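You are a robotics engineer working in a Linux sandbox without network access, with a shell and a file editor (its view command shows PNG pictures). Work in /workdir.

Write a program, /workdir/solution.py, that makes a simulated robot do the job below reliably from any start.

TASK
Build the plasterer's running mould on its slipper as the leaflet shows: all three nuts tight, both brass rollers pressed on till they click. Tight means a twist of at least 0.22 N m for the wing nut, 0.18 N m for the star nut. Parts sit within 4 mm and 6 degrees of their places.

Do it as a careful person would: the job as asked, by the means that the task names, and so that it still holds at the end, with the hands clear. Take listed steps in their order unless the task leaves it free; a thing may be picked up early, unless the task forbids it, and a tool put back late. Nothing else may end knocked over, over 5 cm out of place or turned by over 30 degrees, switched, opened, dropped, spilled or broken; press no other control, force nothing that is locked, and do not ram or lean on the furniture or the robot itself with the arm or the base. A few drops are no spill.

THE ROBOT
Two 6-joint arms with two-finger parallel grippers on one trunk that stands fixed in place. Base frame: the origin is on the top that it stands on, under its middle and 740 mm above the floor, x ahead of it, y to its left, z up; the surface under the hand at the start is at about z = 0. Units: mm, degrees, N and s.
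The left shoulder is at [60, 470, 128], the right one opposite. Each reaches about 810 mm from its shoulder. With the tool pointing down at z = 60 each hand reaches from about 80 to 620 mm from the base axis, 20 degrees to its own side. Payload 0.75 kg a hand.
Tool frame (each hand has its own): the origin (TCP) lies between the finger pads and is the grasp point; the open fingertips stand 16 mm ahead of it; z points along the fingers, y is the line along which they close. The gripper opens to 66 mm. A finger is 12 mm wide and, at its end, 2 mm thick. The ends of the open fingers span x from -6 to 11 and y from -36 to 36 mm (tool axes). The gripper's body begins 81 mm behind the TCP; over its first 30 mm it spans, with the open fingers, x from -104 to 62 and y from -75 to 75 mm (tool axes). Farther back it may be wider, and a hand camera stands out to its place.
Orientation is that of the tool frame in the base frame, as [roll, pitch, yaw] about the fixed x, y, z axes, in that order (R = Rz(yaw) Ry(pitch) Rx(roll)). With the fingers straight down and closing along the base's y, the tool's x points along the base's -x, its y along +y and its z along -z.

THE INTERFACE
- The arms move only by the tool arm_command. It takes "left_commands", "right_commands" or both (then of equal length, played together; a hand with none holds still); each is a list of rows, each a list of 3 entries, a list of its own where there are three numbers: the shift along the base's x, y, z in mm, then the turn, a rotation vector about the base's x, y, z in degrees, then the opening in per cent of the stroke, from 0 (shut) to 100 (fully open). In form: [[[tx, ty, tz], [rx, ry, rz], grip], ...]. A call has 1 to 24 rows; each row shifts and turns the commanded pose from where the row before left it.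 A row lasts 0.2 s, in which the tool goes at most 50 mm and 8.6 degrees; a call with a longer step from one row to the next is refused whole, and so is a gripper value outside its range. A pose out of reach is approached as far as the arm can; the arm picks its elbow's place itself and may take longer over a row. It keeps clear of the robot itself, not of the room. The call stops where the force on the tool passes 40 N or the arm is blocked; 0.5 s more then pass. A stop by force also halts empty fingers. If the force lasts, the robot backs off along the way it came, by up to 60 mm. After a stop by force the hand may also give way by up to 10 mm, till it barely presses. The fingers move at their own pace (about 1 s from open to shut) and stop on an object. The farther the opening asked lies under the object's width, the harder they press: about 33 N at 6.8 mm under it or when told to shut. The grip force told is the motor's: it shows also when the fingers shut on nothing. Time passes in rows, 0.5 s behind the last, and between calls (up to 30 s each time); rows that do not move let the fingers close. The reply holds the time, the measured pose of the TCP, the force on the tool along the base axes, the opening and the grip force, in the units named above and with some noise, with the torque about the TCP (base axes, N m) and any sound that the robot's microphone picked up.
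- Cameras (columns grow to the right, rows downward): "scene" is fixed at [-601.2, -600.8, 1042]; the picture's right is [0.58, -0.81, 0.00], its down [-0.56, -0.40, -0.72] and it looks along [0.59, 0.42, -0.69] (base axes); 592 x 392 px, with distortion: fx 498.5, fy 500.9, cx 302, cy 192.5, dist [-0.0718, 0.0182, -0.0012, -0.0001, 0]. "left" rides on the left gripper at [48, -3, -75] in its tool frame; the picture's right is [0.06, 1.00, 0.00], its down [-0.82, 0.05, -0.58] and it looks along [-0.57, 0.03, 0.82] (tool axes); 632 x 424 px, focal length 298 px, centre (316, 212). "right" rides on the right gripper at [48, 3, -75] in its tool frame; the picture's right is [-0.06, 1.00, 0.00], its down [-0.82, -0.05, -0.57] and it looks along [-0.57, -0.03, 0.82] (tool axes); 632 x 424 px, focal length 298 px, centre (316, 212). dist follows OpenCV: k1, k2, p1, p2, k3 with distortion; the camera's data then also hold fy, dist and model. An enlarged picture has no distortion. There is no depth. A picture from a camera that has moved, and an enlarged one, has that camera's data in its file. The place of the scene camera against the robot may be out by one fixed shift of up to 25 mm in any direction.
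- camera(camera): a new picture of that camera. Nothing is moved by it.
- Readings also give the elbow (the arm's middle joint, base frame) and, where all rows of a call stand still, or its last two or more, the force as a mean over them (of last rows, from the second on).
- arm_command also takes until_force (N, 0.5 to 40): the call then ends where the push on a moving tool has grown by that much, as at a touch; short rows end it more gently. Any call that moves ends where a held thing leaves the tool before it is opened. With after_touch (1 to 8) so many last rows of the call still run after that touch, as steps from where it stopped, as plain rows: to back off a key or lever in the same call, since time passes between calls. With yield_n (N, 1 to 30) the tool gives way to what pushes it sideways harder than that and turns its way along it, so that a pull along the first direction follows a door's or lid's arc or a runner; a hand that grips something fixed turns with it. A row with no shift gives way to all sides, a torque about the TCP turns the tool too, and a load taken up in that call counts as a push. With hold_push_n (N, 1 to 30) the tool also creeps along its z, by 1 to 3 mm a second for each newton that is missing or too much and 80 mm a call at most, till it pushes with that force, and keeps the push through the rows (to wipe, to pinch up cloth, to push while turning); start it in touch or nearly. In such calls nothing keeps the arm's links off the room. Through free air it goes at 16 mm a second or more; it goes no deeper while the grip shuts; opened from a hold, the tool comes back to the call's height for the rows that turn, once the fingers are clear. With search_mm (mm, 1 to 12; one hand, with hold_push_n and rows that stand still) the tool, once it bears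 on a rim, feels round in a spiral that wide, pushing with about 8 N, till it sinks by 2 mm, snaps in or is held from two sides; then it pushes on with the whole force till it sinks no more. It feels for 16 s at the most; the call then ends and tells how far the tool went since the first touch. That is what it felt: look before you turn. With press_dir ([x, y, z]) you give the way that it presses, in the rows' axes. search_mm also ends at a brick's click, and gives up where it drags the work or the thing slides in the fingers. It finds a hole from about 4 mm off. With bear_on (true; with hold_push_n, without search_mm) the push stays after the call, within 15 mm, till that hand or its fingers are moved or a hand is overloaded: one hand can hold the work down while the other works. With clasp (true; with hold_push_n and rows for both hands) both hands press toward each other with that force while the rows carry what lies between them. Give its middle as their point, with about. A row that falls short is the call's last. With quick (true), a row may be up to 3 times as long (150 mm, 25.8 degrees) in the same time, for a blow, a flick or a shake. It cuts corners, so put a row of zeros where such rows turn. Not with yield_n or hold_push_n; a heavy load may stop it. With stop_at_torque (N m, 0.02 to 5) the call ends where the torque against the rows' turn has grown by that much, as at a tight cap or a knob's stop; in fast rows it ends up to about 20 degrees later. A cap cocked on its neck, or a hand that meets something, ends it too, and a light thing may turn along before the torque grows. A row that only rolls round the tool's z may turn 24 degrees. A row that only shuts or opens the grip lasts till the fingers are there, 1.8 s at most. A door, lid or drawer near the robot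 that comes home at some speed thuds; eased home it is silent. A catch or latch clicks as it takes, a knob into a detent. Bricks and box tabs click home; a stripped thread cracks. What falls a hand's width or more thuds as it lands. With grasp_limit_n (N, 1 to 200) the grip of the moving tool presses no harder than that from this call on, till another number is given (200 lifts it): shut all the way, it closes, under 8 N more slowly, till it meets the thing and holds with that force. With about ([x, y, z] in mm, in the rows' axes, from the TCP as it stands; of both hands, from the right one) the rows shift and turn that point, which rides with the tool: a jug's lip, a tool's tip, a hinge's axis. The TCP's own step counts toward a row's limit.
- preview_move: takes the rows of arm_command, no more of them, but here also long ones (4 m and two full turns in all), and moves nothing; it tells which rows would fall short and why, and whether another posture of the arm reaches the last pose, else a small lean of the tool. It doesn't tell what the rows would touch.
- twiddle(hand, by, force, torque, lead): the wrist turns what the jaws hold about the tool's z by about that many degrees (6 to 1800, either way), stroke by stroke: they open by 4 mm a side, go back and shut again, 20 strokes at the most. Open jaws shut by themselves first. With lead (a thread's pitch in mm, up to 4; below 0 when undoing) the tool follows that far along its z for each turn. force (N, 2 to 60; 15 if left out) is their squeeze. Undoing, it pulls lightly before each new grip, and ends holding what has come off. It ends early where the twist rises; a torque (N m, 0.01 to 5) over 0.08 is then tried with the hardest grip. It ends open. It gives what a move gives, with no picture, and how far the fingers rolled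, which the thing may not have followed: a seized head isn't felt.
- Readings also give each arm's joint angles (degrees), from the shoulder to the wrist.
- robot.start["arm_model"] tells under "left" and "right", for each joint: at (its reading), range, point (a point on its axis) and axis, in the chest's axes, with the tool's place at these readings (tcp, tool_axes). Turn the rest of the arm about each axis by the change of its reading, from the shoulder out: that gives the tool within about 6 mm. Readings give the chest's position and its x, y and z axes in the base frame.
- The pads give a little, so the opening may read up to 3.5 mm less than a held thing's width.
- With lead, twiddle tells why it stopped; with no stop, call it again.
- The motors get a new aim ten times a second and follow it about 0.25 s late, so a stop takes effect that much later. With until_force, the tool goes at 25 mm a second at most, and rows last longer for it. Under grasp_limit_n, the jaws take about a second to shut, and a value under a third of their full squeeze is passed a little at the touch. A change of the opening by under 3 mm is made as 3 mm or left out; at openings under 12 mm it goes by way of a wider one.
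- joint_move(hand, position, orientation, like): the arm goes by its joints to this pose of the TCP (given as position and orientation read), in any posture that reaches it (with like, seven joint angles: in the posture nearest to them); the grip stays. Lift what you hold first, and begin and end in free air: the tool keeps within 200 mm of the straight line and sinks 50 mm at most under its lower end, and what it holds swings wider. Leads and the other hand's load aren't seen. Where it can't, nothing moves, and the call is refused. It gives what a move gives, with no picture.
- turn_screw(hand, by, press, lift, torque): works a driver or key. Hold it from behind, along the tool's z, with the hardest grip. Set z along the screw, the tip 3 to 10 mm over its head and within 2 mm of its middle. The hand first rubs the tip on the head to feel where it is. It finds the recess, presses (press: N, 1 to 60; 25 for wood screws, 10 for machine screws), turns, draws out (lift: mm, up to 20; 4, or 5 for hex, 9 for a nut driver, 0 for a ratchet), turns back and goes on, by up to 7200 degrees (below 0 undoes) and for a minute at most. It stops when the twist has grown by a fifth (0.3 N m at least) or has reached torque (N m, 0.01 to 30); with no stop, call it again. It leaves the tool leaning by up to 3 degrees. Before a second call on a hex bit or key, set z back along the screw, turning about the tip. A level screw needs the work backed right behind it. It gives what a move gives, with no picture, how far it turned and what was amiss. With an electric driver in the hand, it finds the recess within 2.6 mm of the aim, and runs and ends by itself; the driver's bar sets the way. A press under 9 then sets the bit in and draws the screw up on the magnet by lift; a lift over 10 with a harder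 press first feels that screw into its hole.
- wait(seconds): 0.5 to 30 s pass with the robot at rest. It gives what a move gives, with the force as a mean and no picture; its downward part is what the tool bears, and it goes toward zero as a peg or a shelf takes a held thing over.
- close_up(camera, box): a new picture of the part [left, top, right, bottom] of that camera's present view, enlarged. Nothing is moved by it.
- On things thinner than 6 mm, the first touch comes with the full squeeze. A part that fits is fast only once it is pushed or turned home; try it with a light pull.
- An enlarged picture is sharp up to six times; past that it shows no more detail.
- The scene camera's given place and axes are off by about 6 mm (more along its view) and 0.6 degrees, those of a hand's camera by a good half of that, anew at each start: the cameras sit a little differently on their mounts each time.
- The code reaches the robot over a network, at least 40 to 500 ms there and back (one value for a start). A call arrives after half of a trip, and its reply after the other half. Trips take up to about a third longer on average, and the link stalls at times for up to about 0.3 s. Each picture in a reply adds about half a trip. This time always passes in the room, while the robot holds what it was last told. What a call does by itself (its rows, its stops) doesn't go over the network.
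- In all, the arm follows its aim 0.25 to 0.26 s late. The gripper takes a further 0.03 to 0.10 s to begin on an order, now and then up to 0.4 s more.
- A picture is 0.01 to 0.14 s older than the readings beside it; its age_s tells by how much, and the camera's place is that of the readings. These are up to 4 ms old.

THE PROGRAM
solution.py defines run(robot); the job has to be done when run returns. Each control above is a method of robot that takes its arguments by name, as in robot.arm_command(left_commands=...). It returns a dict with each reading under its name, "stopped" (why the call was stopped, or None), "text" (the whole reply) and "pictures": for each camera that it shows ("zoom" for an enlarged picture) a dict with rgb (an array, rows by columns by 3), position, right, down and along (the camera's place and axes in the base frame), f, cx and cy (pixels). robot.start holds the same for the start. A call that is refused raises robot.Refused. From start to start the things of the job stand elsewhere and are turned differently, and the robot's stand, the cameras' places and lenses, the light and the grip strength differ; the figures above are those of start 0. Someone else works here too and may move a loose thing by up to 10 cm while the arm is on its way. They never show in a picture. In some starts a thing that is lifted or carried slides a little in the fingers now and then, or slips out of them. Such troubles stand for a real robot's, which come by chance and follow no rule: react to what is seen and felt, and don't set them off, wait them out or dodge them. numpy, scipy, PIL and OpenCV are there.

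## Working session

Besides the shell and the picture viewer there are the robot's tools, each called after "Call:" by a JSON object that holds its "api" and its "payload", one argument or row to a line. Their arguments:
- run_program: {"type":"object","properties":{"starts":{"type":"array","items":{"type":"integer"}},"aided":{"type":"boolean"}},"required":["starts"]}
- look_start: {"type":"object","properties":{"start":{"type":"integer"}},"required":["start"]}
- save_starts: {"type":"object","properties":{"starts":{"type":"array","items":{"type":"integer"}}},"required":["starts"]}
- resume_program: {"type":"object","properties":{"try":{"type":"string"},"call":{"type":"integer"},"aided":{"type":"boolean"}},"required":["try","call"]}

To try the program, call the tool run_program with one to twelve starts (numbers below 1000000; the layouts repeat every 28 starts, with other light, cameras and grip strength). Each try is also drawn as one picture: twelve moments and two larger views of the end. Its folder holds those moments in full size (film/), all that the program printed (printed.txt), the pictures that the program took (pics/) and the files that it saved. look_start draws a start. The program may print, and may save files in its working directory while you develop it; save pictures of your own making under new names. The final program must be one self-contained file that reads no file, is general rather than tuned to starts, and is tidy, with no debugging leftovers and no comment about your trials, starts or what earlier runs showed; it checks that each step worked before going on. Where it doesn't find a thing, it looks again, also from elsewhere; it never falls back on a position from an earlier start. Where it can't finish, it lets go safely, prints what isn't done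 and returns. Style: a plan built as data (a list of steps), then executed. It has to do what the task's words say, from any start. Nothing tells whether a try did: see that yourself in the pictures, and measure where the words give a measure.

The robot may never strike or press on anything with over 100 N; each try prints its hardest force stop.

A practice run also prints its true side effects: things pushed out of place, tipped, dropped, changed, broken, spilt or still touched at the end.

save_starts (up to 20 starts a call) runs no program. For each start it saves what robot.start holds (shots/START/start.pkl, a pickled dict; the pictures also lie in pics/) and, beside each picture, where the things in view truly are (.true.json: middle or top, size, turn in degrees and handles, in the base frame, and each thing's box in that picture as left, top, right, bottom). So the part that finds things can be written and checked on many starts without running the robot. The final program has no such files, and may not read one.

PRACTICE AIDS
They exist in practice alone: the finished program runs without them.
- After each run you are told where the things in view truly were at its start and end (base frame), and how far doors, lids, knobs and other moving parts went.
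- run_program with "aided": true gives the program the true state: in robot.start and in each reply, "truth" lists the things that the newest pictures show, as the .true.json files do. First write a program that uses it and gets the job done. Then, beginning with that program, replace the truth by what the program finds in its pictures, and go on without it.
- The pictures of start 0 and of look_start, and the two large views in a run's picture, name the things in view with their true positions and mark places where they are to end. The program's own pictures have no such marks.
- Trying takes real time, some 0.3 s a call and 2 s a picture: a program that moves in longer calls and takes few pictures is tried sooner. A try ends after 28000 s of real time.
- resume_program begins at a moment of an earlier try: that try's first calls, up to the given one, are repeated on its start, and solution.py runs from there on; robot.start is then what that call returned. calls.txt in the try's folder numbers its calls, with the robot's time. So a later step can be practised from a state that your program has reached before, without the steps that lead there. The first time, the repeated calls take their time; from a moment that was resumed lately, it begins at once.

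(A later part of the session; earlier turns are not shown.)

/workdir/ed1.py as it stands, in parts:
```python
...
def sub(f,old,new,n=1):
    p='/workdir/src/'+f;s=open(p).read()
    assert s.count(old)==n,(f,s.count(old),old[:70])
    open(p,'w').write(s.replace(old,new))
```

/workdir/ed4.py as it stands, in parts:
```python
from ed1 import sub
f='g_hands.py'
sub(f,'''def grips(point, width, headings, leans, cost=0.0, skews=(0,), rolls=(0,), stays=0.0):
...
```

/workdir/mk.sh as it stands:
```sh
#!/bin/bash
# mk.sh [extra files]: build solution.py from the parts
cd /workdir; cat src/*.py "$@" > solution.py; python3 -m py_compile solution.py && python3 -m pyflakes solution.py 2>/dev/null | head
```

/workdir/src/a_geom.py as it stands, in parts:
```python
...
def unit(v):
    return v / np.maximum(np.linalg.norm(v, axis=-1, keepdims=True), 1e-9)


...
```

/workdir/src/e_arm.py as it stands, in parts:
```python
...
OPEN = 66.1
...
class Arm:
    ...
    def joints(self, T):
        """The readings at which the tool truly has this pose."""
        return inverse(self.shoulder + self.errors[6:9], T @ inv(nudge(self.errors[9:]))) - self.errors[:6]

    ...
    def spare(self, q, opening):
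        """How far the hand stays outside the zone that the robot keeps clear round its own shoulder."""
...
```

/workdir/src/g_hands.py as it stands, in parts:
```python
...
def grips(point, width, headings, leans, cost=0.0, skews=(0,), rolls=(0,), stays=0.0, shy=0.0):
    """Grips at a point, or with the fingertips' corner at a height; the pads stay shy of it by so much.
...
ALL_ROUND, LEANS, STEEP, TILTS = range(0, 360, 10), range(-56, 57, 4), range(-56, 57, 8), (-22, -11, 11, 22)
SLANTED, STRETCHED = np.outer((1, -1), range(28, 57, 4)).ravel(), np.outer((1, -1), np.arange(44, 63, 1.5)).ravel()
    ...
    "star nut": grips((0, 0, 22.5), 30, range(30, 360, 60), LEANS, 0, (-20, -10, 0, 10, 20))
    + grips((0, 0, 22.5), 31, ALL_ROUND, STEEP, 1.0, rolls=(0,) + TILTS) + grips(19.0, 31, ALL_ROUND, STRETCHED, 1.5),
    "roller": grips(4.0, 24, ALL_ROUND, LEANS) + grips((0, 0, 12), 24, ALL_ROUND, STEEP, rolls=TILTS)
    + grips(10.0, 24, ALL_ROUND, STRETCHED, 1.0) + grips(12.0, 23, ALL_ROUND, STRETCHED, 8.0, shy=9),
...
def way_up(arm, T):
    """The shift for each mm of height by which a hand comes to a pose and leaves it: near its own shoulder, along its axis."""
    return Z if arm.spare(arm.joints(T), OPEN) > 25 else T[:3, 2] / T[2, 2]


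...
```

```bash
cd /workdir && cat src/c_sight.py; cat devhooks.py drops.py exp8.py exp6.py
```

```text
# ---------------------------------------------------------------- seeing

class Picture:
    """A picture with its lens. The camera's axes are right, down and along."""

    def __init__(self, data):
        self.rgb = np.ascontiguousarray(data["rgb"])
        self.f = float(data["f"])
        self.centre = np.array([data["cx"], data["cy"]], float) - 0.5
        self.size = np.array(self.rgb.shape[1::-1])
        axes = Rotation.from_matrix(np.array([data["right"], data["down"], data["along"]]).T).as_matrix()
        self.told = pose(data["position"], axes)
        self.smooth = cv2.GaussianBlur(self.rgb.astype(np.float32), (0, 0), 0.6)

    def project(self, camera, points):
        p = at(inv(camera), points)
        return self.centre + self.f * p[..., :2] / np.maximum(p[..., 2:], 1.0), p[..., 2]

    def rays(self, camera, pixels):
        """Base-frame rays, each one unit deep."""
        d = (np.asarray(pixels, float) - self.centre) / self.f
        return np.concatenate([d, np.ones_like(d[..., :1])], -1) @ camera[:3, :3].T

    def on_level(self, camera, pixels, z):
        rays = self.rays(camera, pixels)
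        return camera[:3, 3] + rays * ((z - camera[2, 3]) / np.minimum(rays[..., 2:], -1e-3))

    def holds(self, pixels, margin=0):
        return ((pixels >= margin) & (pixels <= self.size - 1 - margin)).all(-1)


def sample(image, pixels):
    pixels = pixels.astype(np.float32)
    return cv2.remap(image, pixels[..., 0], pixels[..., 1], cv2.INTER_LINEAR, borderMode=cv2.BORDER_REPLICATE)


def cast(bodies, eye, rays):
    """What each ray meets first among (solids, pose) bodies: depth, body, stuff and face normal."""
    depth = np.full(len(rays), np.inf)
    which = np.full(len(rays), -1)
    stuff = np.full(len(rays), BENCH)
    normal = np.tile(Z, (len(rays), 1))
    for k, (solids, T) in enumerate(bodies):
        local, start = rays @ T[:3, :3], at(inv(T), eye)
        directions = unit(local)
        for solid in solids if len(rays) else ():
            away = solid.middle - start
            slack = away @ away - solid.radius ** 2
            near = np.flatnonzero(directions @ away > np.sqrt(slack)) if slack > 0 else np.arange(len(rays))
            if len(near):
                t, face = solid.hit(start, local[near])
                nearer = t < depth[near] - 1e-4
                near = near[nearer]
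                depth[near], which[near], stuff[near] = t[nearer], k, solid.stuff
                normal[near] = solid.normals[face[nearer]] @ T[:3, :3].T
    return depth, which, stuff, normal


class Outline:
    """Points on the edges that a body should show among others, with the stuffs on their near and far sides."""

    def __init__(self, picture, camera, body, others, spacing=4.0):
        eye, found, (solids, T) = camera[:3, 3], [np.zeros((0, 6))], body
        start = at(inv(T), eye)
        for solid in solids:
            front = (solid.normals @ start > solid.offsets)[solid.faces]
            shown = (front[:, 0] != front[:, 1]) | (front[:, 0] & solid.creased)
            edges = np.flatnonzero(front[:, 0] & (solid.faces[:, 0] < 2) if solid.sharp == LIDS else shown)
            if solid.sharp == BLUNT or not len(edges):
                continue
            ends = at(T, solid.corners)[solid.ends[edges]]
            pixels, depth = picture.project(camera, ends)
            length = np.minimum(np.linalg.norm(pixels[:, 1] - pixels[:, 0], axis=1), 1500) * (depth.max(1) > 15)
            counts = np.diff(np.r_[0, np.floor(np.cumsum(length) / spacing + 0.5)]).astype(int)
            e = np.repeat(np.arange(len(edges)), counts)
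            share = (np.arange(len(e)) - np.repeat(np.cumsum(counts) - counts, counts) + 0.5) / counts[e]
            along = ends[e, 1] - ends[e, 0]
            found.append(np.c_[ends[e, 0] + share[:, None] * along, unit(along)])
        found = np.vstack(found)
        found = found[at(inv(camera), found[:, :3])[:, 2] > 15]
        found = found[picture.holds(picture.project(camera, found[:, :3])[0], 4)]
        points, n = found[:, :3], len(found)
        pixels, depth = picture.project(camera, points)
        tangent = unit(picture.project(camera, points + 0.1 * found[:, 3:6])[0] - pixels)
        across = tangent[:, ::-1] * (1, -1)
        probes = pixels + np.array([0, -0.7, 0.7, -2.5, 2.5, -5, 5])[:, None, None] * across
        far, _, stuff, normal = (a.reshape(7, n, *a.shape[1:]) for a in
                                 cast([body] + others, eye, picture.rays(camera, probes.reshape(-1, 2))))
        plain = (stuff[1] == stuff[3]) & (stuff[2] == stuff[4])
        same = (stuff[1] == stuff[2]) & (((normal[1] * normal[2]).sum(1) > 0.6) | np.isin(stuff[1], (BLACK, BRASS, ROBOT)))
        keep = (far[0] > depth - 0.6) & plain & ~same & ((stuff != ROBOT).all(0) | (solids[0].stuff == ROBOT))
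        swap = (far[2] < far[1])[keep, None]
        self.points, self.pixels, self.depth = points[keep], pixels[keep], depth[keep]
        self.across = np.where(swap, -across[keep], across[keep])
        self.stuff = np.where(swap, stuff[2:0:-1, keep].T, stuff[1:3, keep].T)


# Typical log(red / green), log(blue / green) and log brightness of each stuff.
TINTS = np.array([[0.17, -0.38, 5.1], [0.52, -0.43, 4.5], [0.3, -0.4, 4.9], [0.03, -0.05, 4.8], [0.03, -0.05, 4.5],
                  [-0.2, -0.22, 4.5], [0.35, -1.1, 4.7], [0.05, -0.03, 3.4], [0.2, -0.2, 3.2], [0.05, -0.1, 2.8],
                  [0.04, -0.1, 5.3], [0.03, -0.05, 4.8]])
SURE_SHADE = np.isin(np.arange(len(TINTS)), (BLACK, HOLE, ROBOT))


def tints(rgb):
    logs = np.log(rgb + 8.0)
    return np.stack([logs[..., 0] - logs[..., 1], logs[..., 2] - logs[..., 1], np.log(rgb.mean(-1) + 12.0)], -1)


def edge_merit(near, far, stuff):
    """How well the tints on both sides of an edge (points by trials by 3) suit the stuffs there; 0 to 1.
    A thing's own tint with its shadow beyond suits as well, and steel may mirror any colour."""
    change, expected = far - near, TINTS[stuff[:, 1]] - TINTS[stuff[:, 0]]
    shaded = SURE_SHADE[stuff].any(1)
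    colour = expected[:, :2] * ~shaded[:, None]
    size = np.linalg.norm(colour, axis=1)
    hue = (change[..., :2] * unit(colour)[:, None]).sum(-1) / np.clip(0.36 * size, 0.07, 0.2)[:, None]
    shade = np.where(shaded[:, None], change[..., 2] * np.sign(expected[:, 2:]) / 0.6, np.abs(change[..., 2]) / 0.3)
    share = np.where(size > 0.12, 0.65, 0.0)[:, None]
    likeness = np.exp(-((near[..., :2] - TINTS[stuff[:, :1], :2]) ** 2).sum(-1) / 0.06) * ~shaded[:, None]
    shadow = likeness * np.tanh(-change[..., 2] / 0.4)
    mirror = 0.6 * (stuff[:, :1] == STEEL) * np.tanh(np.abs(change[..., 2]) / 0.5)
    return np.maximum(np.maximum(share * np.tanh(hue) + (1 - share) * np.tanh(shade), shadow), mirror)


def edge_profiles(picture, outline, reach):
    """Merit and steepness at half-pixel steps across each outline point."""
    steps = np.arange(-2 * reach - 5, 2 * reach + 6) / 2
    spots = outline.pixels[:, None] + steps[None, :, None] * outline.across[:, None]
    along = (outline.across[:, ::-1] * (1, -1))[:, None]
    rgb = sum(sample(picture.smooth, spots + k * along) for k in (-1.2, 0, 1.2)) / 3
    tint, colour = tints(rgb), rgb - rgb.mean(2, keepdims=True)
    near, far = np.dstack([tint[:, :-10, :2], tint[:, 2:-8, 2]]), np.dstack([tint[:, 10:, :2], tint[:, 8:-2, 2]])
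    slopes = np.dstack([rgb[:, 6:-4] - rgb[:, 4:-6], colour[:, 8:-2] - colour[:, 2:-8]])
    return steps[5:-5], edge_merit(near, far, outline.stuff) * picture.holds(spots[:, 5:-5], 1), np.linalg.norm(slopes, axis=2)


def find_edges(picture, outline, reach):
    """How far across each outline point its edge lies, in pixels, and how clear that edge is."""
    steps, merit, steep = edge_profiles(picture, outline, reach)
    peak = (steep[:, 1:-1] >= steep[:, :-2]) & (steep[:, 1:-1] > steep[:, 2:])
    rating = merit[:, 1:-1] * peak * np.tanh(steep[:, 1:-1] / 12) * (steep[:, 1:-1] / steep.max(1, keepdims=True).clip(1)) ** 0.3
    best = (rating * (1 - 0.4 * (steps[1:-1] / reach) ** 2)).argmax(1)
    rows = np.arange(len(best))
    a, b, c = (steep[rows, best + k] for k in range(3))
    return steps[best + 1] + 0.25 * (a - c) / np.minimum(a - 2 * b + c, -1e-6).clip(None, -np.abs(a - c) / 2), rating[rows, best]


def pixel_rows(picture, camera, points):
    """How each point's column and row change with each base-frame twist of its body."""
    p = at(inv(camera), points)
    g = (np.eye(3)[:2] - (p[:, :2] / p[:, 2:])[:, :, None] * Z) * (picture.f / p[:, 2, None, None]) @ camera[:3, :3].T
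    return np.concatenate([g, np.cross(points[:, None], g)], 2)


def edge_rows(picture, camera, points, across):
    return np.einsum("ni,nij->nj", across, pixel_rows(picture, camera, points))


def seek(picture, outline, spread, rng, tries=1500):
    """The best match of an outline whose pixels move by spread @ z, for z of unit variance: an annealed search."""
    chosen = rng.permutation(len(outline.pixels))[:220]
    pixels, across, stuff = outline.pixels[chosen, None], outline.across[chosen, None], outline.stuff[chosen]
    _, sizes, ways = np.linalg.svd(spread[chosen].reshape(2 * len(chosen), -1), full_matrices=False)
    sizes = sizes / np.sqrt(len(chosen))
    ways, sizes = ways[sizes > 0.3][:9], sizes[sizes > 0.3][:9]
    if not len(sizes):
        return np.zeros(spread.shape[2])
    basis = spread[chosen] @ ways.T
    z = rng.normal(size=(2 * tries, len(sizes))) * 1.15
    z[0] = 0
    gaps = np.geomspace(max(sizes[0] / 3.5, 2.0), 1.3, 6)
    for gap in gaps:
        tint = tints(cv2.GaussianBlur(picture.smooth, (0, 0), 0.45 * gap))
        spots = pixels + (basis @ z.T).transpose(0, 2, 1)
        merit = edge_merit(sample(tint, spots - gap * across), sample(tint, spots + gap * across), stuff)
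        score = np.where(picture.holds(spots), merit, 0.3).mean(0) - 0.004 * (z ** 2).sum(1)
        best = z[np.argsort(-score)[:tries // 25]]
        jitter = np.minimum(0.8 * gap / sizes, 0.7) * rng.uniform(0.15, 1, (tries, 1))
        z = np.vstack([best, best[rng.integers(len(best), size=tries)] + rng.normal(size=(tries, len(sizes))) * jitter])
    return best[0] @ ways


Match = namedtuple("Match", "step weight pull quality count")


def match(picture, camera, body, others, spread, rng):
    """Fit a body to a picture's edges, by a step from its pose that has the covariance spread beforehand.
    Gives that step, the information (weight and pull) that the edges hold about it, and the share of them that was seen."""
    solids, T = body
    step, root, prior = np.zeros(6), np.linalg.cholesky(spread), np.linalg.inv(spread)

    def outline(spacing):
        return Outline(picture, camera, (solids, T @ nudge(step)), others, spacing)

    edges = outline(6.0)
    if len(edges.points) < 8:
        return None
    scale = picture.f / np.median(edges.depth)
    spacing = np.clip(len(edges.points) / 40, 2.5, 12)
    for share in (1.0, 0.3):
        swing = pixel_rows(picture, camera, edges.points) @ twists(T @ nudge(step)) @ root * share
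        if len(swing) >= 8 and np.sqrt((swing ** 2).sum((1, 2)).mean()) > 2.0:
            step = step + share * root @ seek(picture, edges, swing, rng)
            edges = outline(spacing)
    blur = np.hypot(0.45, 0.12 * scale)
    for reach in (7, 5, 4, 3.5):
        edges = outline(spacing)
        if len(edges.points) < 12:
            return None
        offsets, clear = find_edges(picture, edges, int(np.ceil(reach * blur)))
        rows = edge_rows(picture, camera, edges.points, edges.across) @ twists(T @ nudge(step))
        change = np.zeros(6)
        for width in (0.7 * reach, 0.5 * reach, 0.4 * reach):
            misses = (offsets - rows @ change) / blur
            weights = clear / (1 + (misses / width) ** 2) ** 2 / blur ** 2 * min(1, 40 / len(rows))
            weight = rows.T @ (rows * weights[:, None])
            change = np.linalg.solve(weight + prior, rows.T @ (weights * offsets) - prior @ step)
        step = step + change
    telling = np.where((edges.stuff[:, 0] == edges.stuff[:, 1]) | (edges.stuff == GLINT).any(1), 0.3, 1.0)
    quality = float(np.average((clear > 0.25) & (np.abs(misses) < 2), weights=telling))
    return Match(step, weight, (weight + prior) @ step, quality, telling.sum())


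# ================================================================ development only
import pickle, time, sys, os, traceback
from PIL import Image
np.set_printoptions(precision=2, suppress=True, linewidth=200)
LOGF = open('log.txt', 'w')
STATE = dict(calls=0, pic=0, time=0.0, truth=None, fits=[])
def log(*a):
    print('[%d %.0fs]' % (STATE['calls'], STATE['time']), *a, file=LOGF, flush=True)
class Counted:
    def __init__(s, r): s.r = r; s.start = r.start; s.Refused = r.Refused
    def __getattr__(s, n):
        f = getattr(s.r, n)
        def g(**k):
            STATE['calls'] += 1
            t0 = time.time(); r = f(**k); STATE['in_' + n] = STATE.get('in_' + n, 0) + time.time() - t0; STATE['time'] = r.get('time', STATE['time'])
            if r.get('truth'): STATE['truth'] = r['truth']
            if r.get('pictures'): STATE['pic'] = STATE['calls']; STATE['raw'] = list(r['pictures'].values())[0]
            extra = {a: b for a, b in k.items() if 'commands' not in a}
            if n not in ('camera', 'close_up', 'preview_move'):
                lines = [l for l in r['text'].split('\n') if l and not l.startswith(('left_', 'right_', 'left joints', 'right joints', 'time', 'chest', 'truth', 'stops so far', 'stopped in'))]
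                if r['stopped'] or lines or (extra and n != 'wait'): log(n, extra, 'stopped:', r['stopped'], ' | '.join(lines)[:400])
            if n == 'preview_move' and 'short' in r['text']: log('preview', r['text'][:60])
            return r
        return g
_measure = Cell.measure
def measure(self, picture, arm, thing, *a, **k):
    found, spread = _measure(self, picture, arm, thing, *a, **k)
    if found is not None and not k:
        log('  fit', STATE['pic'], arm.side, thing.name, 'q %.2f n %d' % (found.quality, found.count), 'step', found.step, 'sd', np.sqrt(np.diag(spread)))
        others = self.around(arm, thing) + ([] if thing is arm.fingers else [arm.fingers.shape])
        T = thing.pose @ nudge(found.step)
        o = Outline(picture, arm.camera.pose, (thing.solids, T), others, 5)
        os.makedirs('ov', exist_ok=True)
        if not hasattr(picture, 'ov'): picture.ov = picture.rgb.copy()
        if len(o.points):
            off, w = find_edges(picture, o, 3)
            for p, a, b in zip(o.pixels, off, w):
                cv2.circle(picture.ov, tuple(int(v) for v in np.round(p * 8)), 7, (0, 255, 255) if b > .25 and abs(a) < 1.2 else (255, 0, 255), -1, cv2.LINE_AA, 3)
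        Image.fromarray(picture.ov).save('ov/%04d_%s.jpg' % (STATE['pic'], arm.side), quality=88)
        STATE['fits'].append(dict(pic=STATE['pic'], side=arm.side, kind=thing.name, T=T, cam=arm.camera.pose, q=found.quality, opening=arm.opening, tool=arm.pose,
                                  others=[(t.name, t.pose) for t in self.things if t.known and t is not thing], arm2=(self.other(arm).opening, self.other(arm).links(self.other(arm).q))))
    return found, spread
Cell.measure = measure
_follow = Arm.follow
def follow(self, path, pace=30.0, free=True, **o):
    q0, a0, sag = self.q.copy(), self.aim.copy(), self.doubt.copy()
    r = _follow(self, path, pace, free, **o)
    STATE.setdefault('moves', []).append(dict(call=STATE['calls'], side=self.side, q0=q0, a0=a0, sag=sag, path=np.array(path), aim=self.aim.copy(), q=self.q.copy(), free=free, load=self.load and self.load.name, stopped=r['stopped'], force=r[self.side + '_force']))
    return r
Arm.follow = follow
def from_truth(cell, truth):
    used = []
    def place(kind, T, sd=(3, 3, .1, .05, .05, 1.5)):
        t = [t for t in cell.all(kind) if t not in used][0]; used.append(t); t.put(None, T, sd)
    place('tray', flat(40, -300), (1, 1, .1, .05, .05, .3)); place('socket', flat(215, 195, 22), (1, 1, .1, .05, .05, .3)); place('hanger', flat(175, 315, 14), (1, 1, .1, .05, .05, .3))
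    place('stock', flat(215, 195, 22), (1, 1, .5, .5, .3, .5)); place('template', flat(175, 315, 14), (1, 1, .5, .5, .5, 1))
    for t in truth:
        n = t['name']; x, y, z = t['centre']; h = t['yaw'] + 90
        for kind in ('slipper', 'brace', 'roller', 'leaflet'):
            if kind in n: place(kind, flat(x, y, 0, h), (1, 1, .1, .05, .05, .7))
        if 'star' in n: place('star nut', flat(x, y, 0, h), (1, 1, .1, .05, .05, 3))
        if 'wing' in n: place('wing nut', flat(x, y, 8, h), (1, 1, .1, .05, .05, 2))
        if 'washer' in n:
            peg = np.array([12, -260 if y > -300 else -340]); d = unit(np.r_[peg - (x, y), 0.])
            place('washer', pose((x, y, z - .5), turn(np.cross(d, Z) * t['tilt'])) @ pose((0, 0, -2.5)), (1, 1, .5, .05 + t['tilt'] / 8, .05 + t['tilt'] / 8, .1))
def checkpoint(obj, name):
    cell = obj if isinstance(obj, Cell) else obj.cell
    r = cell.robot; cell.robot = None
    pickle.dump((obj, STATE['calls']), open('ck_%04d.pkl' % STATE['calls'], 'wb')); cell.robot = r
    log('CHECKPOINT', name)
def restore(robot, path):
    obj, STATE['calls'] = pickle.load(open(path, 'rb'))
    cell = obj if isinstance(obj, Cell) else obj.cell
    cell.robot = robot
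    for t in cell.things: t.solids = SHAPES[t.name]
    for t in cell.belief.members:
        if 'known' in t.__dict__: t.placed = t.__dict__.pop('known')
    for a in cell.arms: a.fingers.solids = finger_shape(a.opening)
    return obj
def finish():
    log({k: round(v) for k, v in STATE.items() if k.startswith('in_')}, 'cpu', round(time.process_time()))
    pickle.dump(STATE['fits'], open('fits.pkl', 'wb')); pickle.dump(STATE.get('moves'), open('moves.pkl', 'wb'))
_m = sys.modules['devmod'] = type(sys)('devmod')
for _k, _v in list(globals().items()):
    if isinstance(_v, type) and _v.__module__ == __name__: _v.__module__ = 'devmod'; setattr(_m, _k, _v)
# dev: let go of a load part of the way through its next carrying move
DROP = dict(on=False, rng=np.random.default_rng(int(time.time() * 1000) % 100000))
_send = Arm.send
def send(self, rows, **o):
    if DROP['on'] and self.load is not None and len(rows) >= 9 and DROP.get('travel'):
        DROP['on'] = False
        rows = rows[:int(DROP['rng'].uniform(.35, .9) * min(len(rows), 24)) + 2]
        a, b = float(np.clip(100 * self.grip / OPEN, 0, 100)), float(min(100, 100 * (self.opening + 10) / OPEN))
        self.cell.call('arm_command', **{self.side + '_commands': [[[float(v) for v in s], [float(v) for v in r], a if k < len(rows) - 3 else b] for k, (s, r) in enumerate(rows)]})
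        for arm in [self]: arm.aim, arm.doubt = arm.q + give(arm.q)[0], np.full(6, 0.5)
        self.grip = self.opening + 10
        thing, self.load = self.load, None
        log('DROPPED', thing.name, step_of(thing.pose))
        raise Trouble("the %s slipped out of the fingers" % thing.name, thing)
    return _send(self, rows, **o)
Arm.send = send
_travel = Cell.travel
def travel(self, arm, T):
    DROP['travel'] = True
    try: _travel(self, arm, T)
    finally: DROP['travel'] = False
Cell.travel = travel
def truth_of(kind):
    return [t for t in STATE['truth'] or [] if kind in t['name']]
def record(J,arm,thing,tag):
    c=J.cell;spot=thing.pose[:3,3]*(1,1,0)+Z*15;thing.lose();out=[]
    arm.set_grip(OPEN);c.park(c.other(arm))
    prev=None
    for k in range(2):
        for T in c.viewpoints(arm,spot+np.array([[0,0,0],[30,0,0],[0,30,0],[-30,0,0],[0,-30,0]]),270,slopes=(55,70,85),liking=lambda ray:0 if prev is None else -2*ray@prev)[:4]:
            if c.route(arm,arm.joints(T)) is not None and c.reaches(arm,T): break
        else: continue
        c.travel(arm,T);arm.pause(2);prev=unit((spot-arm.camera.pose[:3,3])*(1,1,0))
        for zoom in (0,1):
            near=sorted(truth_of(thing.name),key=lambda t:norm(np.array(t['centre'])-spot))
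            if zoom and near: spot=np.array(near[0]['centre'],float)
            if zoom and thing.name not in SYMMETRY: continue
            pic=arm.snap(c.frame(arm,spot+np.vstack([np.eye(3),-np.eye(3)])*(70,70,20)) if zoom else None)
            for t in c.landmarks(thing): c.fit(pic,arm,t)
            r=c.robot;c.robot=None;J.memo={}
            pickle.dump(dict(J=J,side=arm.side,raw=STATE['raw'],truth=STATE['truth'],kind=thing.name,k=c.things.index(thing),zoom=zoom),open('drop_%04d.pkl'%STATE['calls'],'wb'));c.robot=r
    log('LANDED',thing.name,[(t['centre'],t['yaw'],t['tilt']) for t in near[:1]])
def drop(J,kind,side):
    arm=getattr(J.cell,side);J.memo={};DROP['on']=True
    if not [t for t in J.cell.all(kind) if t.known and t not in J.fitted.values()]: return
    try: J.fit(kind,arm);log('no drop',kind)
    except Trouble as t:
        log('TROUBLE',t)
        if 'slipped' in str(t):
            th=t.lost[0];a=min(J.cell.arms,key=lambda a:norm((a.pose-th.pose)[:3,3]));a.line(moved(a.pose,Z*40));record(J,a,th,kind)
        else:
            try: J.recover([],lambda h:False)
            except Trouble: pass
    DROP['on']=False
def pinch_test(J):
    c=J.cell;arm=c.left
    th=max(c.all('roller'),key=lambda t:t.pose[0,3]);J.move_to([arm],[th],None,[flat(270,330,0,a) for a in ALL_ROUND],np.inf)
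    keep=GRIPS['roller']
    for shy in (9,11,13):
        GRIPS['roller']=grips(12.0,23,ALL_ROUND,(-58,58),0,shy=shy);J.memo={}
        try: log('SHY',shy,J.move_to([arm],[th],None,[flat(270+(shy-11)*10,300,0,a) for a in ALL_ROUND],np.inf) is not None)
        except Trouble as t: log('SHY',shy,t);J.recover(t.lost,lambda h:False)
    GRIPS['roller']=keep
def j1_probe(J):
    c=J.cell;A=c.left;c.travel(A,pose((190,150,330),downward(-70)))
    for q in ([0,-20,100,0,90,0],[0,20,90,0,60,0],[0,-60,130,0,40,0],[0,45,40,0,60,0],[0,30,90,-40,70,90],[0,-40,90,0,110,0]):
        res=[]
        for j1 in (-75.5,-77.5,-82,-90):
            q=np.array(q,float);q[0]=j1;P=[forward(A.shoulder,a)[0] for a in np.linspace(A.aim,q,7)]
            t=c.robot.preview_move(left_commands=[[[float(v) for v in B[:3,3]-U[:3,3]],[float(v) for v in turn_of(B[:3,:3]@U[:3,:3].T)],100.] for U,B in zip(P,P[1:])])['text'];res.append('6' not in t.split('(')[0])
        log('J1',q,res,t[:300])
def run(robot):
    robot=Counted(robot);t0=time.time();J=Job(Cell(robot));J.scout.find=lambda *a,_f=J.scout.find,**k:None
    del J.scout.find
    try:
        J.attempt(*PLAN[0]);J.attempt(*PLAN[1])
        peg=any(t.pose[2,3]>17 and tilt_of(t.pose)<5 and t.pose[1,3]<-300 for t in J.cell.all('washer'))
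        Scout.find=lambda *a,**k:None
        if peg:
            for step in PLAN[2:8]: log('STEP',*step,J.attempt(*step))
            todo=[('wing nut','right'),('wing nut','left'),('template','left'),('star nut','left'),('roller','left'),('roller','right')]
        else:
            if np.mean(robot.start['pictures']['left']['rgb'])%2<1: pinch_test(J)
            else: j1_probe(J)
            todo=[('stock','left'),('brace','right'),('brace','left'),('washer','right'),('wing nut','right'),('wing nut','left'),('template','left'),('star nut','left'),('roller','left'),('roller','right')]
        for kind,side in todo:
            try: drop(J,kind,side)
            except (Trouble,robot.Refused) as t: log('skip',t)
    except Exception: log(traceback.format_exc());print(traceback.format_exc()[-400:])
    finish();print('real %.0f'%(time.time()-t0),'sim %.0f'%STATE['time'])
def run(robot):
    robot=Counted(robot);t0=time.time()
    if robot.start['time']>0:
        def far(p):
            c=pickle.load(open(p,'rb'))[0].cell
            return sum(norm((a.read-reading(robot.start,a.side))[:3,3]) for a in c.arms)
        J=restore(robot,min(open('/workdir/resume.txt').read().split(),key=far))
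    else:
        J=Job(Cell(robot));J.n=0
    try:
        stop=J.n+1 if robot.start['time']>0 and os.path.exists('/workdir/one.txt') else len(PLAN)
        while J.n<stop:
            log('STEP',J.n,*PLAN[J.n],'real %.0f'%(time.time()-t0))
            if not J.attempt(*PLAN[J.n]): print('FAILED',PLAN[J.n]);break
            J.n+=1;J.memo={};checkpoint(J,J.n)
    except Exception: log(traceback.format_exc());print(traceback.format_exc()[-400:])
    finish();print('step',J.n,'real %.0f'%(time.time()-t0),'sim %.0f'%STATE['time'])
```

```bash
cd /workdir && cat dry.py t44.py ed1.py | head -150; cat off.py
```

```text
# dry run of the plan with an ideal robot and no pictures: dry.py layout... (>=100: random layouts)
exec(open('off.py').read())
import time,traceback,copy
src=open('/workdir/devhooks.py').read();exec(src[src.index('def from_truth'):src.index('def checkpoint')],globals())
V=os.environ.get('V')
def log(*a):
    if V or a[0] in('move','shift','drag','TROUBLE','press','window'):
        if a[0]=='move': OUT.append('%s %.1f'%(a[1][:4],a[3]))
        elif a[0]=='shift': OUT.append('[%s %s>%d,%d,%d %.1f]'%(a[1][0],a[2][:4],*a[3],a[5]))
        elif a[0]=='drag': OUT.append('[DRAG %d,%d>%d,%d>%d,%d %.0f %.1f]'%(*a[1][:2],*a[2][:2],*a[3][:2],a[4],a[5]))
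        elif a[0]=='TROUBLE': OUT.append('!!%s'%a[1])
        elif a[0]=='press': OUT.append('press %.1f'%a[1][0])
        elif a[0]=='window': OUT.append('w%d'%(a[2]-a[1]))
        if V: print(*a)
class Refused(Exception): pass
LIM=float(os.environ.get('LIM',5.5))
_s=open('t33.py').read();exec(_s[_s.index('Ts,op='):_s.index("if __name__")].replace(';print((al/np.diag(Ki)).std())',''))
NP=[0]
def reaches(s,a,T,m=1.5):
    q=a.joints(T);sp=a.spare(q,a.opening)
    if sp>16.5+m: return True
    NP[0]+=1
    if a.side=='right':
        U=forward(sh,q)[0];f,r=feat(U,a.opening);k=np.exp(-((F-f)**2).sum(-1)/2/l**2)*400
        if np.sqrt(max(400-k@Ki@k,0))<6 and U[2,3]<45: return margin(U,a.opening)>m
    return sp>LIM+m-1.5
Cell.reaches=reaches
Cell.look=lambda s,arm,things,points=None,slacks={}: {t:True for t in things if t.known}
Cell.fit=lambda *a,**k: True
Scout.find=lambda *a,**k: None
Scout.survey=lambda s: [s.cell.park(a) for a in s.cell.arms]
def follow(s,path,pace=30,free=True,**o):
    s.q=np.array(path[-1]);s.aim=s.q.copy();s.read=forward(s.shoulder,s.q)[0];return {'stopped':None,'text':'snap',s.side+'_force':[0,0,0]}
Arm.follow=follow
Arm.pause=lambda s,*a,**k: {'stopped':None,'text':'',s.side+'_torque':[0,0,.6]}
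def set_grip(s,w,**k):
    s.grip=w;s.opening=w or getattr(s,'expect',0);s.expect=0;s.fingers.solids=finger_shape(s.opening)
Arm.set_grip=set_grip
def roll(s,by,rate=0,**k):
    s.follow([s.q+np.eye(6)[5]*(2 if k else by)]);return dict(stopped=True)
Arm.roll=roll
_ap=Hands.approach
def ap(s,arm,thing,local,opening):
    _ap(s,arm,thing,local,opening);arm.expect=[g.width for g in GRIPS[thing.name] if g.pose is local][0] if opening else 0
Hands.approach=ap
_t=Job.tighten
def tighten(s,kind,arm):
    n=s.fitted[kind,arm.sign];n.local[2,3]=THREADS[kind].bottom;_t(s,kind,arm)
Job.tighten=tighten
TR=[json.load(open(f'/workdir/shots/{s}/pics/000_scene.true.json'))['things'] for s in range(14)]
for s in range(14):
    for k in ('left','right'):
        for t in json.load(open(f'/workdir/shots/{s}/pics/000_{k}.true.json'))['things']:
            if not any(u['name']==t['name'] and u['centre']==t['centre'] for u in TR[s]): TR[s].append(t)
    if sum('washer' in t['name'] for t in TR[s])<2: TR[s].append(dict(name='washer',centre=[12,-340,21],yaw=0,tilt=0))
print=lambda *a,_p=print,**k: None if len(a)==1 and not V else _p(*a,**k)
def layout(s):
    class Rb: start=pickle.load(open(f'/workdir/shots/0/start.pkl','rb'))
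    Rb.Refused=Refused
    r=np.random.default_rng(s)
    while True:
        c=Cell(Rb)
        if s<100: from_truth(c,TR[s]);return c
        d=[]
        for names in (('slipper',),('leaflet',),('brace',),('washer',),('wing',),('roller',),('star',)):
            d+=[copy.deepcopy(t) for t in TR[r.integers(14)] if any(n in t['name'] for n in names)]
        for t in d:
            if 'washer' in t['name']:
                if t['centre'][2]<20:
                    peg=np.array([12,-260 if t['centre'][1]>-300 else -340]);v=np.array(t['centre'][:2])-peg;a=r.uniform(0,6.28)
                    if norm(v)<24: t['centre'][:2]=list(peg+norm(v)*np.array([np.cos(a),np.sin(a)]))
            elif 'leaflet' not in t['name'] and 'slipper' not in t['name']:
                t['centre'][:2]=list(np.array(t['centre'][:2])+r.normal(size=2)*(4 if 'wing' in t['name'] else 12));t['yaw']+=r.normal()*8
        from_truth(c,d)
        ok=all(gaps(at(t.pose,SKINS[t.name])+Z*.5*0,[u.shape for u in c.things if u.known and u is not t and (u.name!='tray' or t.name not in MIRRORING)]+[TRUNK],10).min()>(1 if t.name in MIRRORING else 8)
               for t in c.things if t.known and t.name in PAIRED+('star nut','slipper'))
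        if ok: return c
if __name__=='__main__':
  for s in map(int,sys.argv[1:]):
    NP[0]=0;OUT=[];t0=time.time();c=layout(s);J=Job(c)
    for t in c.things:
        if not t.known: OUT.append('nt:'+t.name)
    try:
        for n,step in enumerate(PLAN):
            if V: print('STEP',step)
            if not J.attempt(*step): OUT.append('FAILED %s'%(step,));break
    except Exception: OUT.append(traceback.format_exc())
    print(s,'%.0fs'%(time.time()-t0),'np',NP[0],' '.join(OUT),flush=True)
src=open('dry.py').read();exec(src[:src.rindex("if __name__")].replace("print=lambda","_pp=lambda"))
c=layout(6);c.one('template').placed=False;c.one('stock').placed=False;J=Job(c);arm=c.left;w=c.one('star nut');obs=J.obstacles(w,0.)
r=np.random.default_rng(0)
for shy in (0,5.6,9):
  rows=[]
  for k in range(14000):
    h,l,ro=r.uniform((0,-62,-35),(360,62,35));g=grips((0,0,24.),31,[h],[l],rolls=[ro],shy=shy)[0];T=w.pose@g.pose;q=arm.joints(T)
    if joint_room(q)<.8: continue
    op=38;sp=arm.spare(q,op)
    if sp<6: continue
    ax=T[:3,2]/T[2,2];side=unit(T[:3,1]*(1,1,0));ways=(Z,ax,ax-side*(ax@side))
    res=[(round(arm.spare(arm.joints(moved(T,way*22)),op)),round(c.room(arm,[arm.joints(moved(T,s)) for s in np.outer((0,6,15,30),way)],obs,op,within=16,floor=-16)[1])) for way in ways]
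    if max(x[1] for x in res)>=5: rows.append((round(sp,1),round(h),round(l),round(ro),q.round(),*res))
  print('shy',shy)
  for x in sorted(rows,key=lambda r:-r[0])[:7]: print('  ',*x)
import re
def sub(f,old,new,n=1):
    p='/workdir/src/'+f;s=open(p).read()
    assert s.count(old)==n,(f,s.count(old),old[:70])
    open(p,'w').write(s.replace(old,new))
# offline helpers: exec(open('off.py').read())
import os,glob,json,pickle,sys
os.environ['OMP_NUM_THREADS']='1'
exec(''.join(open(f).read() for f in sorted(glob.glob('/workdir/src/*.py'))))
from PIL import Image
np.set_printoptions(precision=2, suppress=True, linewidth=200)
rng=np.random.default_rng(0)
def load_pic(path):
    d=json.load(open(path[:-4]+'.json'));d['rgb']=np.array(Image.open(path).convert('RGB'));return Picture(d)
def run_pics(run):
    calls=[int(l.split()[0]) for l in open(run+'/calls.txt') if l.split()[-1] in('camera','close_up')]
    files=[f for f in sorted(glob.glob(run+'/pics/*.png'),key=lambda f:int(os.path.basename(f).split('_')[0])) if not os.path.basename(f).startswith('000')]
    return dict(zip(calls[-len(files):],files))
def others_of(f):
    op,links=f['arm2']
    return [(SHAPES[n],T) for n,T in f['others']]+[(finger_shape(op),links[0]),(HAND,links[0]),(LINK,links[1]),(LINK,links[2]),TRUNK,(finger_shape(f['opening']),f['tool'])]
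def overlay(pic,cam,body,others,im=None):
    im=pic.rgb.copy() if im is None else im
    o=Outline(pic,cam,body,others,5)
    if len(o.points):
        off,w=find_edges(pic,o,3)
        for p,a,b in zip(o.pixels,off,w): cv2.circle(im,tuple(int(v) for v in np.round(p*8)),7,(0,255,255) if b>.25 and abs(a)<1.2 else (255,0,255),-1,cv2.LINE_AA,3)
    return im
_m = sys.modules['devmod'] = type(sys)('devmod')
for _k, _v in list(globals().items()):
    if isinstance(_v, type) and _v.__module__ == __name__: setattr(_m, _k, _v)
def log(*a): print(*a)
def load_ck(path):
    obj,n=pickle.load(open(path,'rb'));cell=obj if isinstance(obj,Cell) else obj.cell
    for t in cell.things: t.solids=SHAPES[t.name]
    for a in cell.arms: a.fingers.solids = finger_shape(a.opening)
    return obj
Cell.reaches=lambda s,a,T: True
def truth_cell(s):
    class Rb: start=pickle.load(open(f'/workdir/shots/{s}/start.pkl','rb'))
    c=Cell(Rb);d=json.load(open(f'/workdir/shots/{s}/pics/000_scene.true.json'))['things']
    src=open('/workdir/devhooks.py').read();exec(src[src.index('def from_truth'):src.index('def checkpoint')],globals());from_truth(c,d);return c
```

```bash
cd /workdir && cat > ed5.py <<'EOF'
from ed1 import sub
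sub('g_hands.py','''    """The shift for each mm of height by which a hand comes to a pose and leaves it: near its own shoulder, along its axis."""
    return Z if arm.spare(arm.joints(T), OPEN) > 25 else T[:3, 2] / T[2, 2]
''','''    """The shift for each mm of height by which a hand comes to a pose and leaves it. Near its own shoulder, it follows its lean."""
    axis, side = T[:3, 2] / T[2, 2], unit(T[:3, 1] * (1, 1, 0))
    return Z if arm.spare(arm.joints(T), OPEN) > 25 else axis - side * (axis @ side)
''')
sub('g_hands.py''','''rolls=(0,) + TILTS) + grips(19.0, 31, ALL_ROUND, STRETCHED, 1.5),''','''rolls=(0,) + TILTS) + grips(19.0, 31, ALL_ROUND, STRETCHED, 1.5)
    + grips((0, 0, 24), 31, ALL_ROUND, (-28, -20, -14, -8, 8, 14, 20, 28), 4.0, rolls=(-30, -16, -10, -5, 5, 10, 16, 30), shy=6),''')
EOF
python3 ed5.py; (timeout 500 python3 dry.py 6 0 > d1.txt 2>&1 &) ; timeout 500 python3 dry.py 12 7 > d2.txt 2>&1; sleep 20; cat d1.txt d2.txt
```

```text
6 101s np 229 nt:leaflet [l brac>198,71,22 5.1] stoc 2.5 brac 2.5 brac 2.6 wash 3.7 [r wash>250,-4,146 9.7] wash 2.8 wing 2.9 w192 [r wing>250,-4,146 3.1] wing 2.6 w192 temp 3.0 star 8.2 w336 roll 3.2 press 1.3 [l roll>250,-4,146 4.2] roll 2.6 press 1.3
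0 128s np 408 [r brac>198,71,22 3.1] stoc 2.5 brac 2.5 brac 2.6 wash 5.1 [r wash>250,-4,146 8.4] wash 2.8 wing 3.1 w192 [r wing>250,-4,146 3.2] wing 2.6 w192 temp 3.0 star 6.2 w336 roll 3.0 press 1.3 [l roll>250,-4,146 4.0] roll 2.6 press 1.3
12 103s np 226 [r brac>198,68,22 2.9] stoc 2.5 brac 2.5 brac 2.6 wash 3.6 [r wash>250,-7,146 8.2] wash 2.8 wing 2.9 w192 [r wing>250,-7,146 3.7] wing 2.6 w192 temp 3.0 star 4.1 w336 roll 2.9 press 1.3 [l roll>250,-7,146 4.2] roll 2.6 press 1.3
7 155s np 409 [r brac>198,71,22 2.9] stoc 2.5 brac 2.7 brac 2.6 wash 8.3 [DRAG 12,-279>16,-283>38,-296 12 3.5] [r wash>250,-4,146 3.7] wash 2.8 wing 3.1 w192 [r wing>250,-4,146 4.4] wing 2.6 w192 temp 3.0 star 3.1 w336 roll 2.7 press 1.3 [l roll>250,-4,146 5.5] roll 2.6 press 1.3
```

```bash
cd /workdir && rm -f resume.txt one.txt; ./mk.sh devhooks.py drops.py exp8.py; wc -l solution.py
```

```text
2383 solution.py
```

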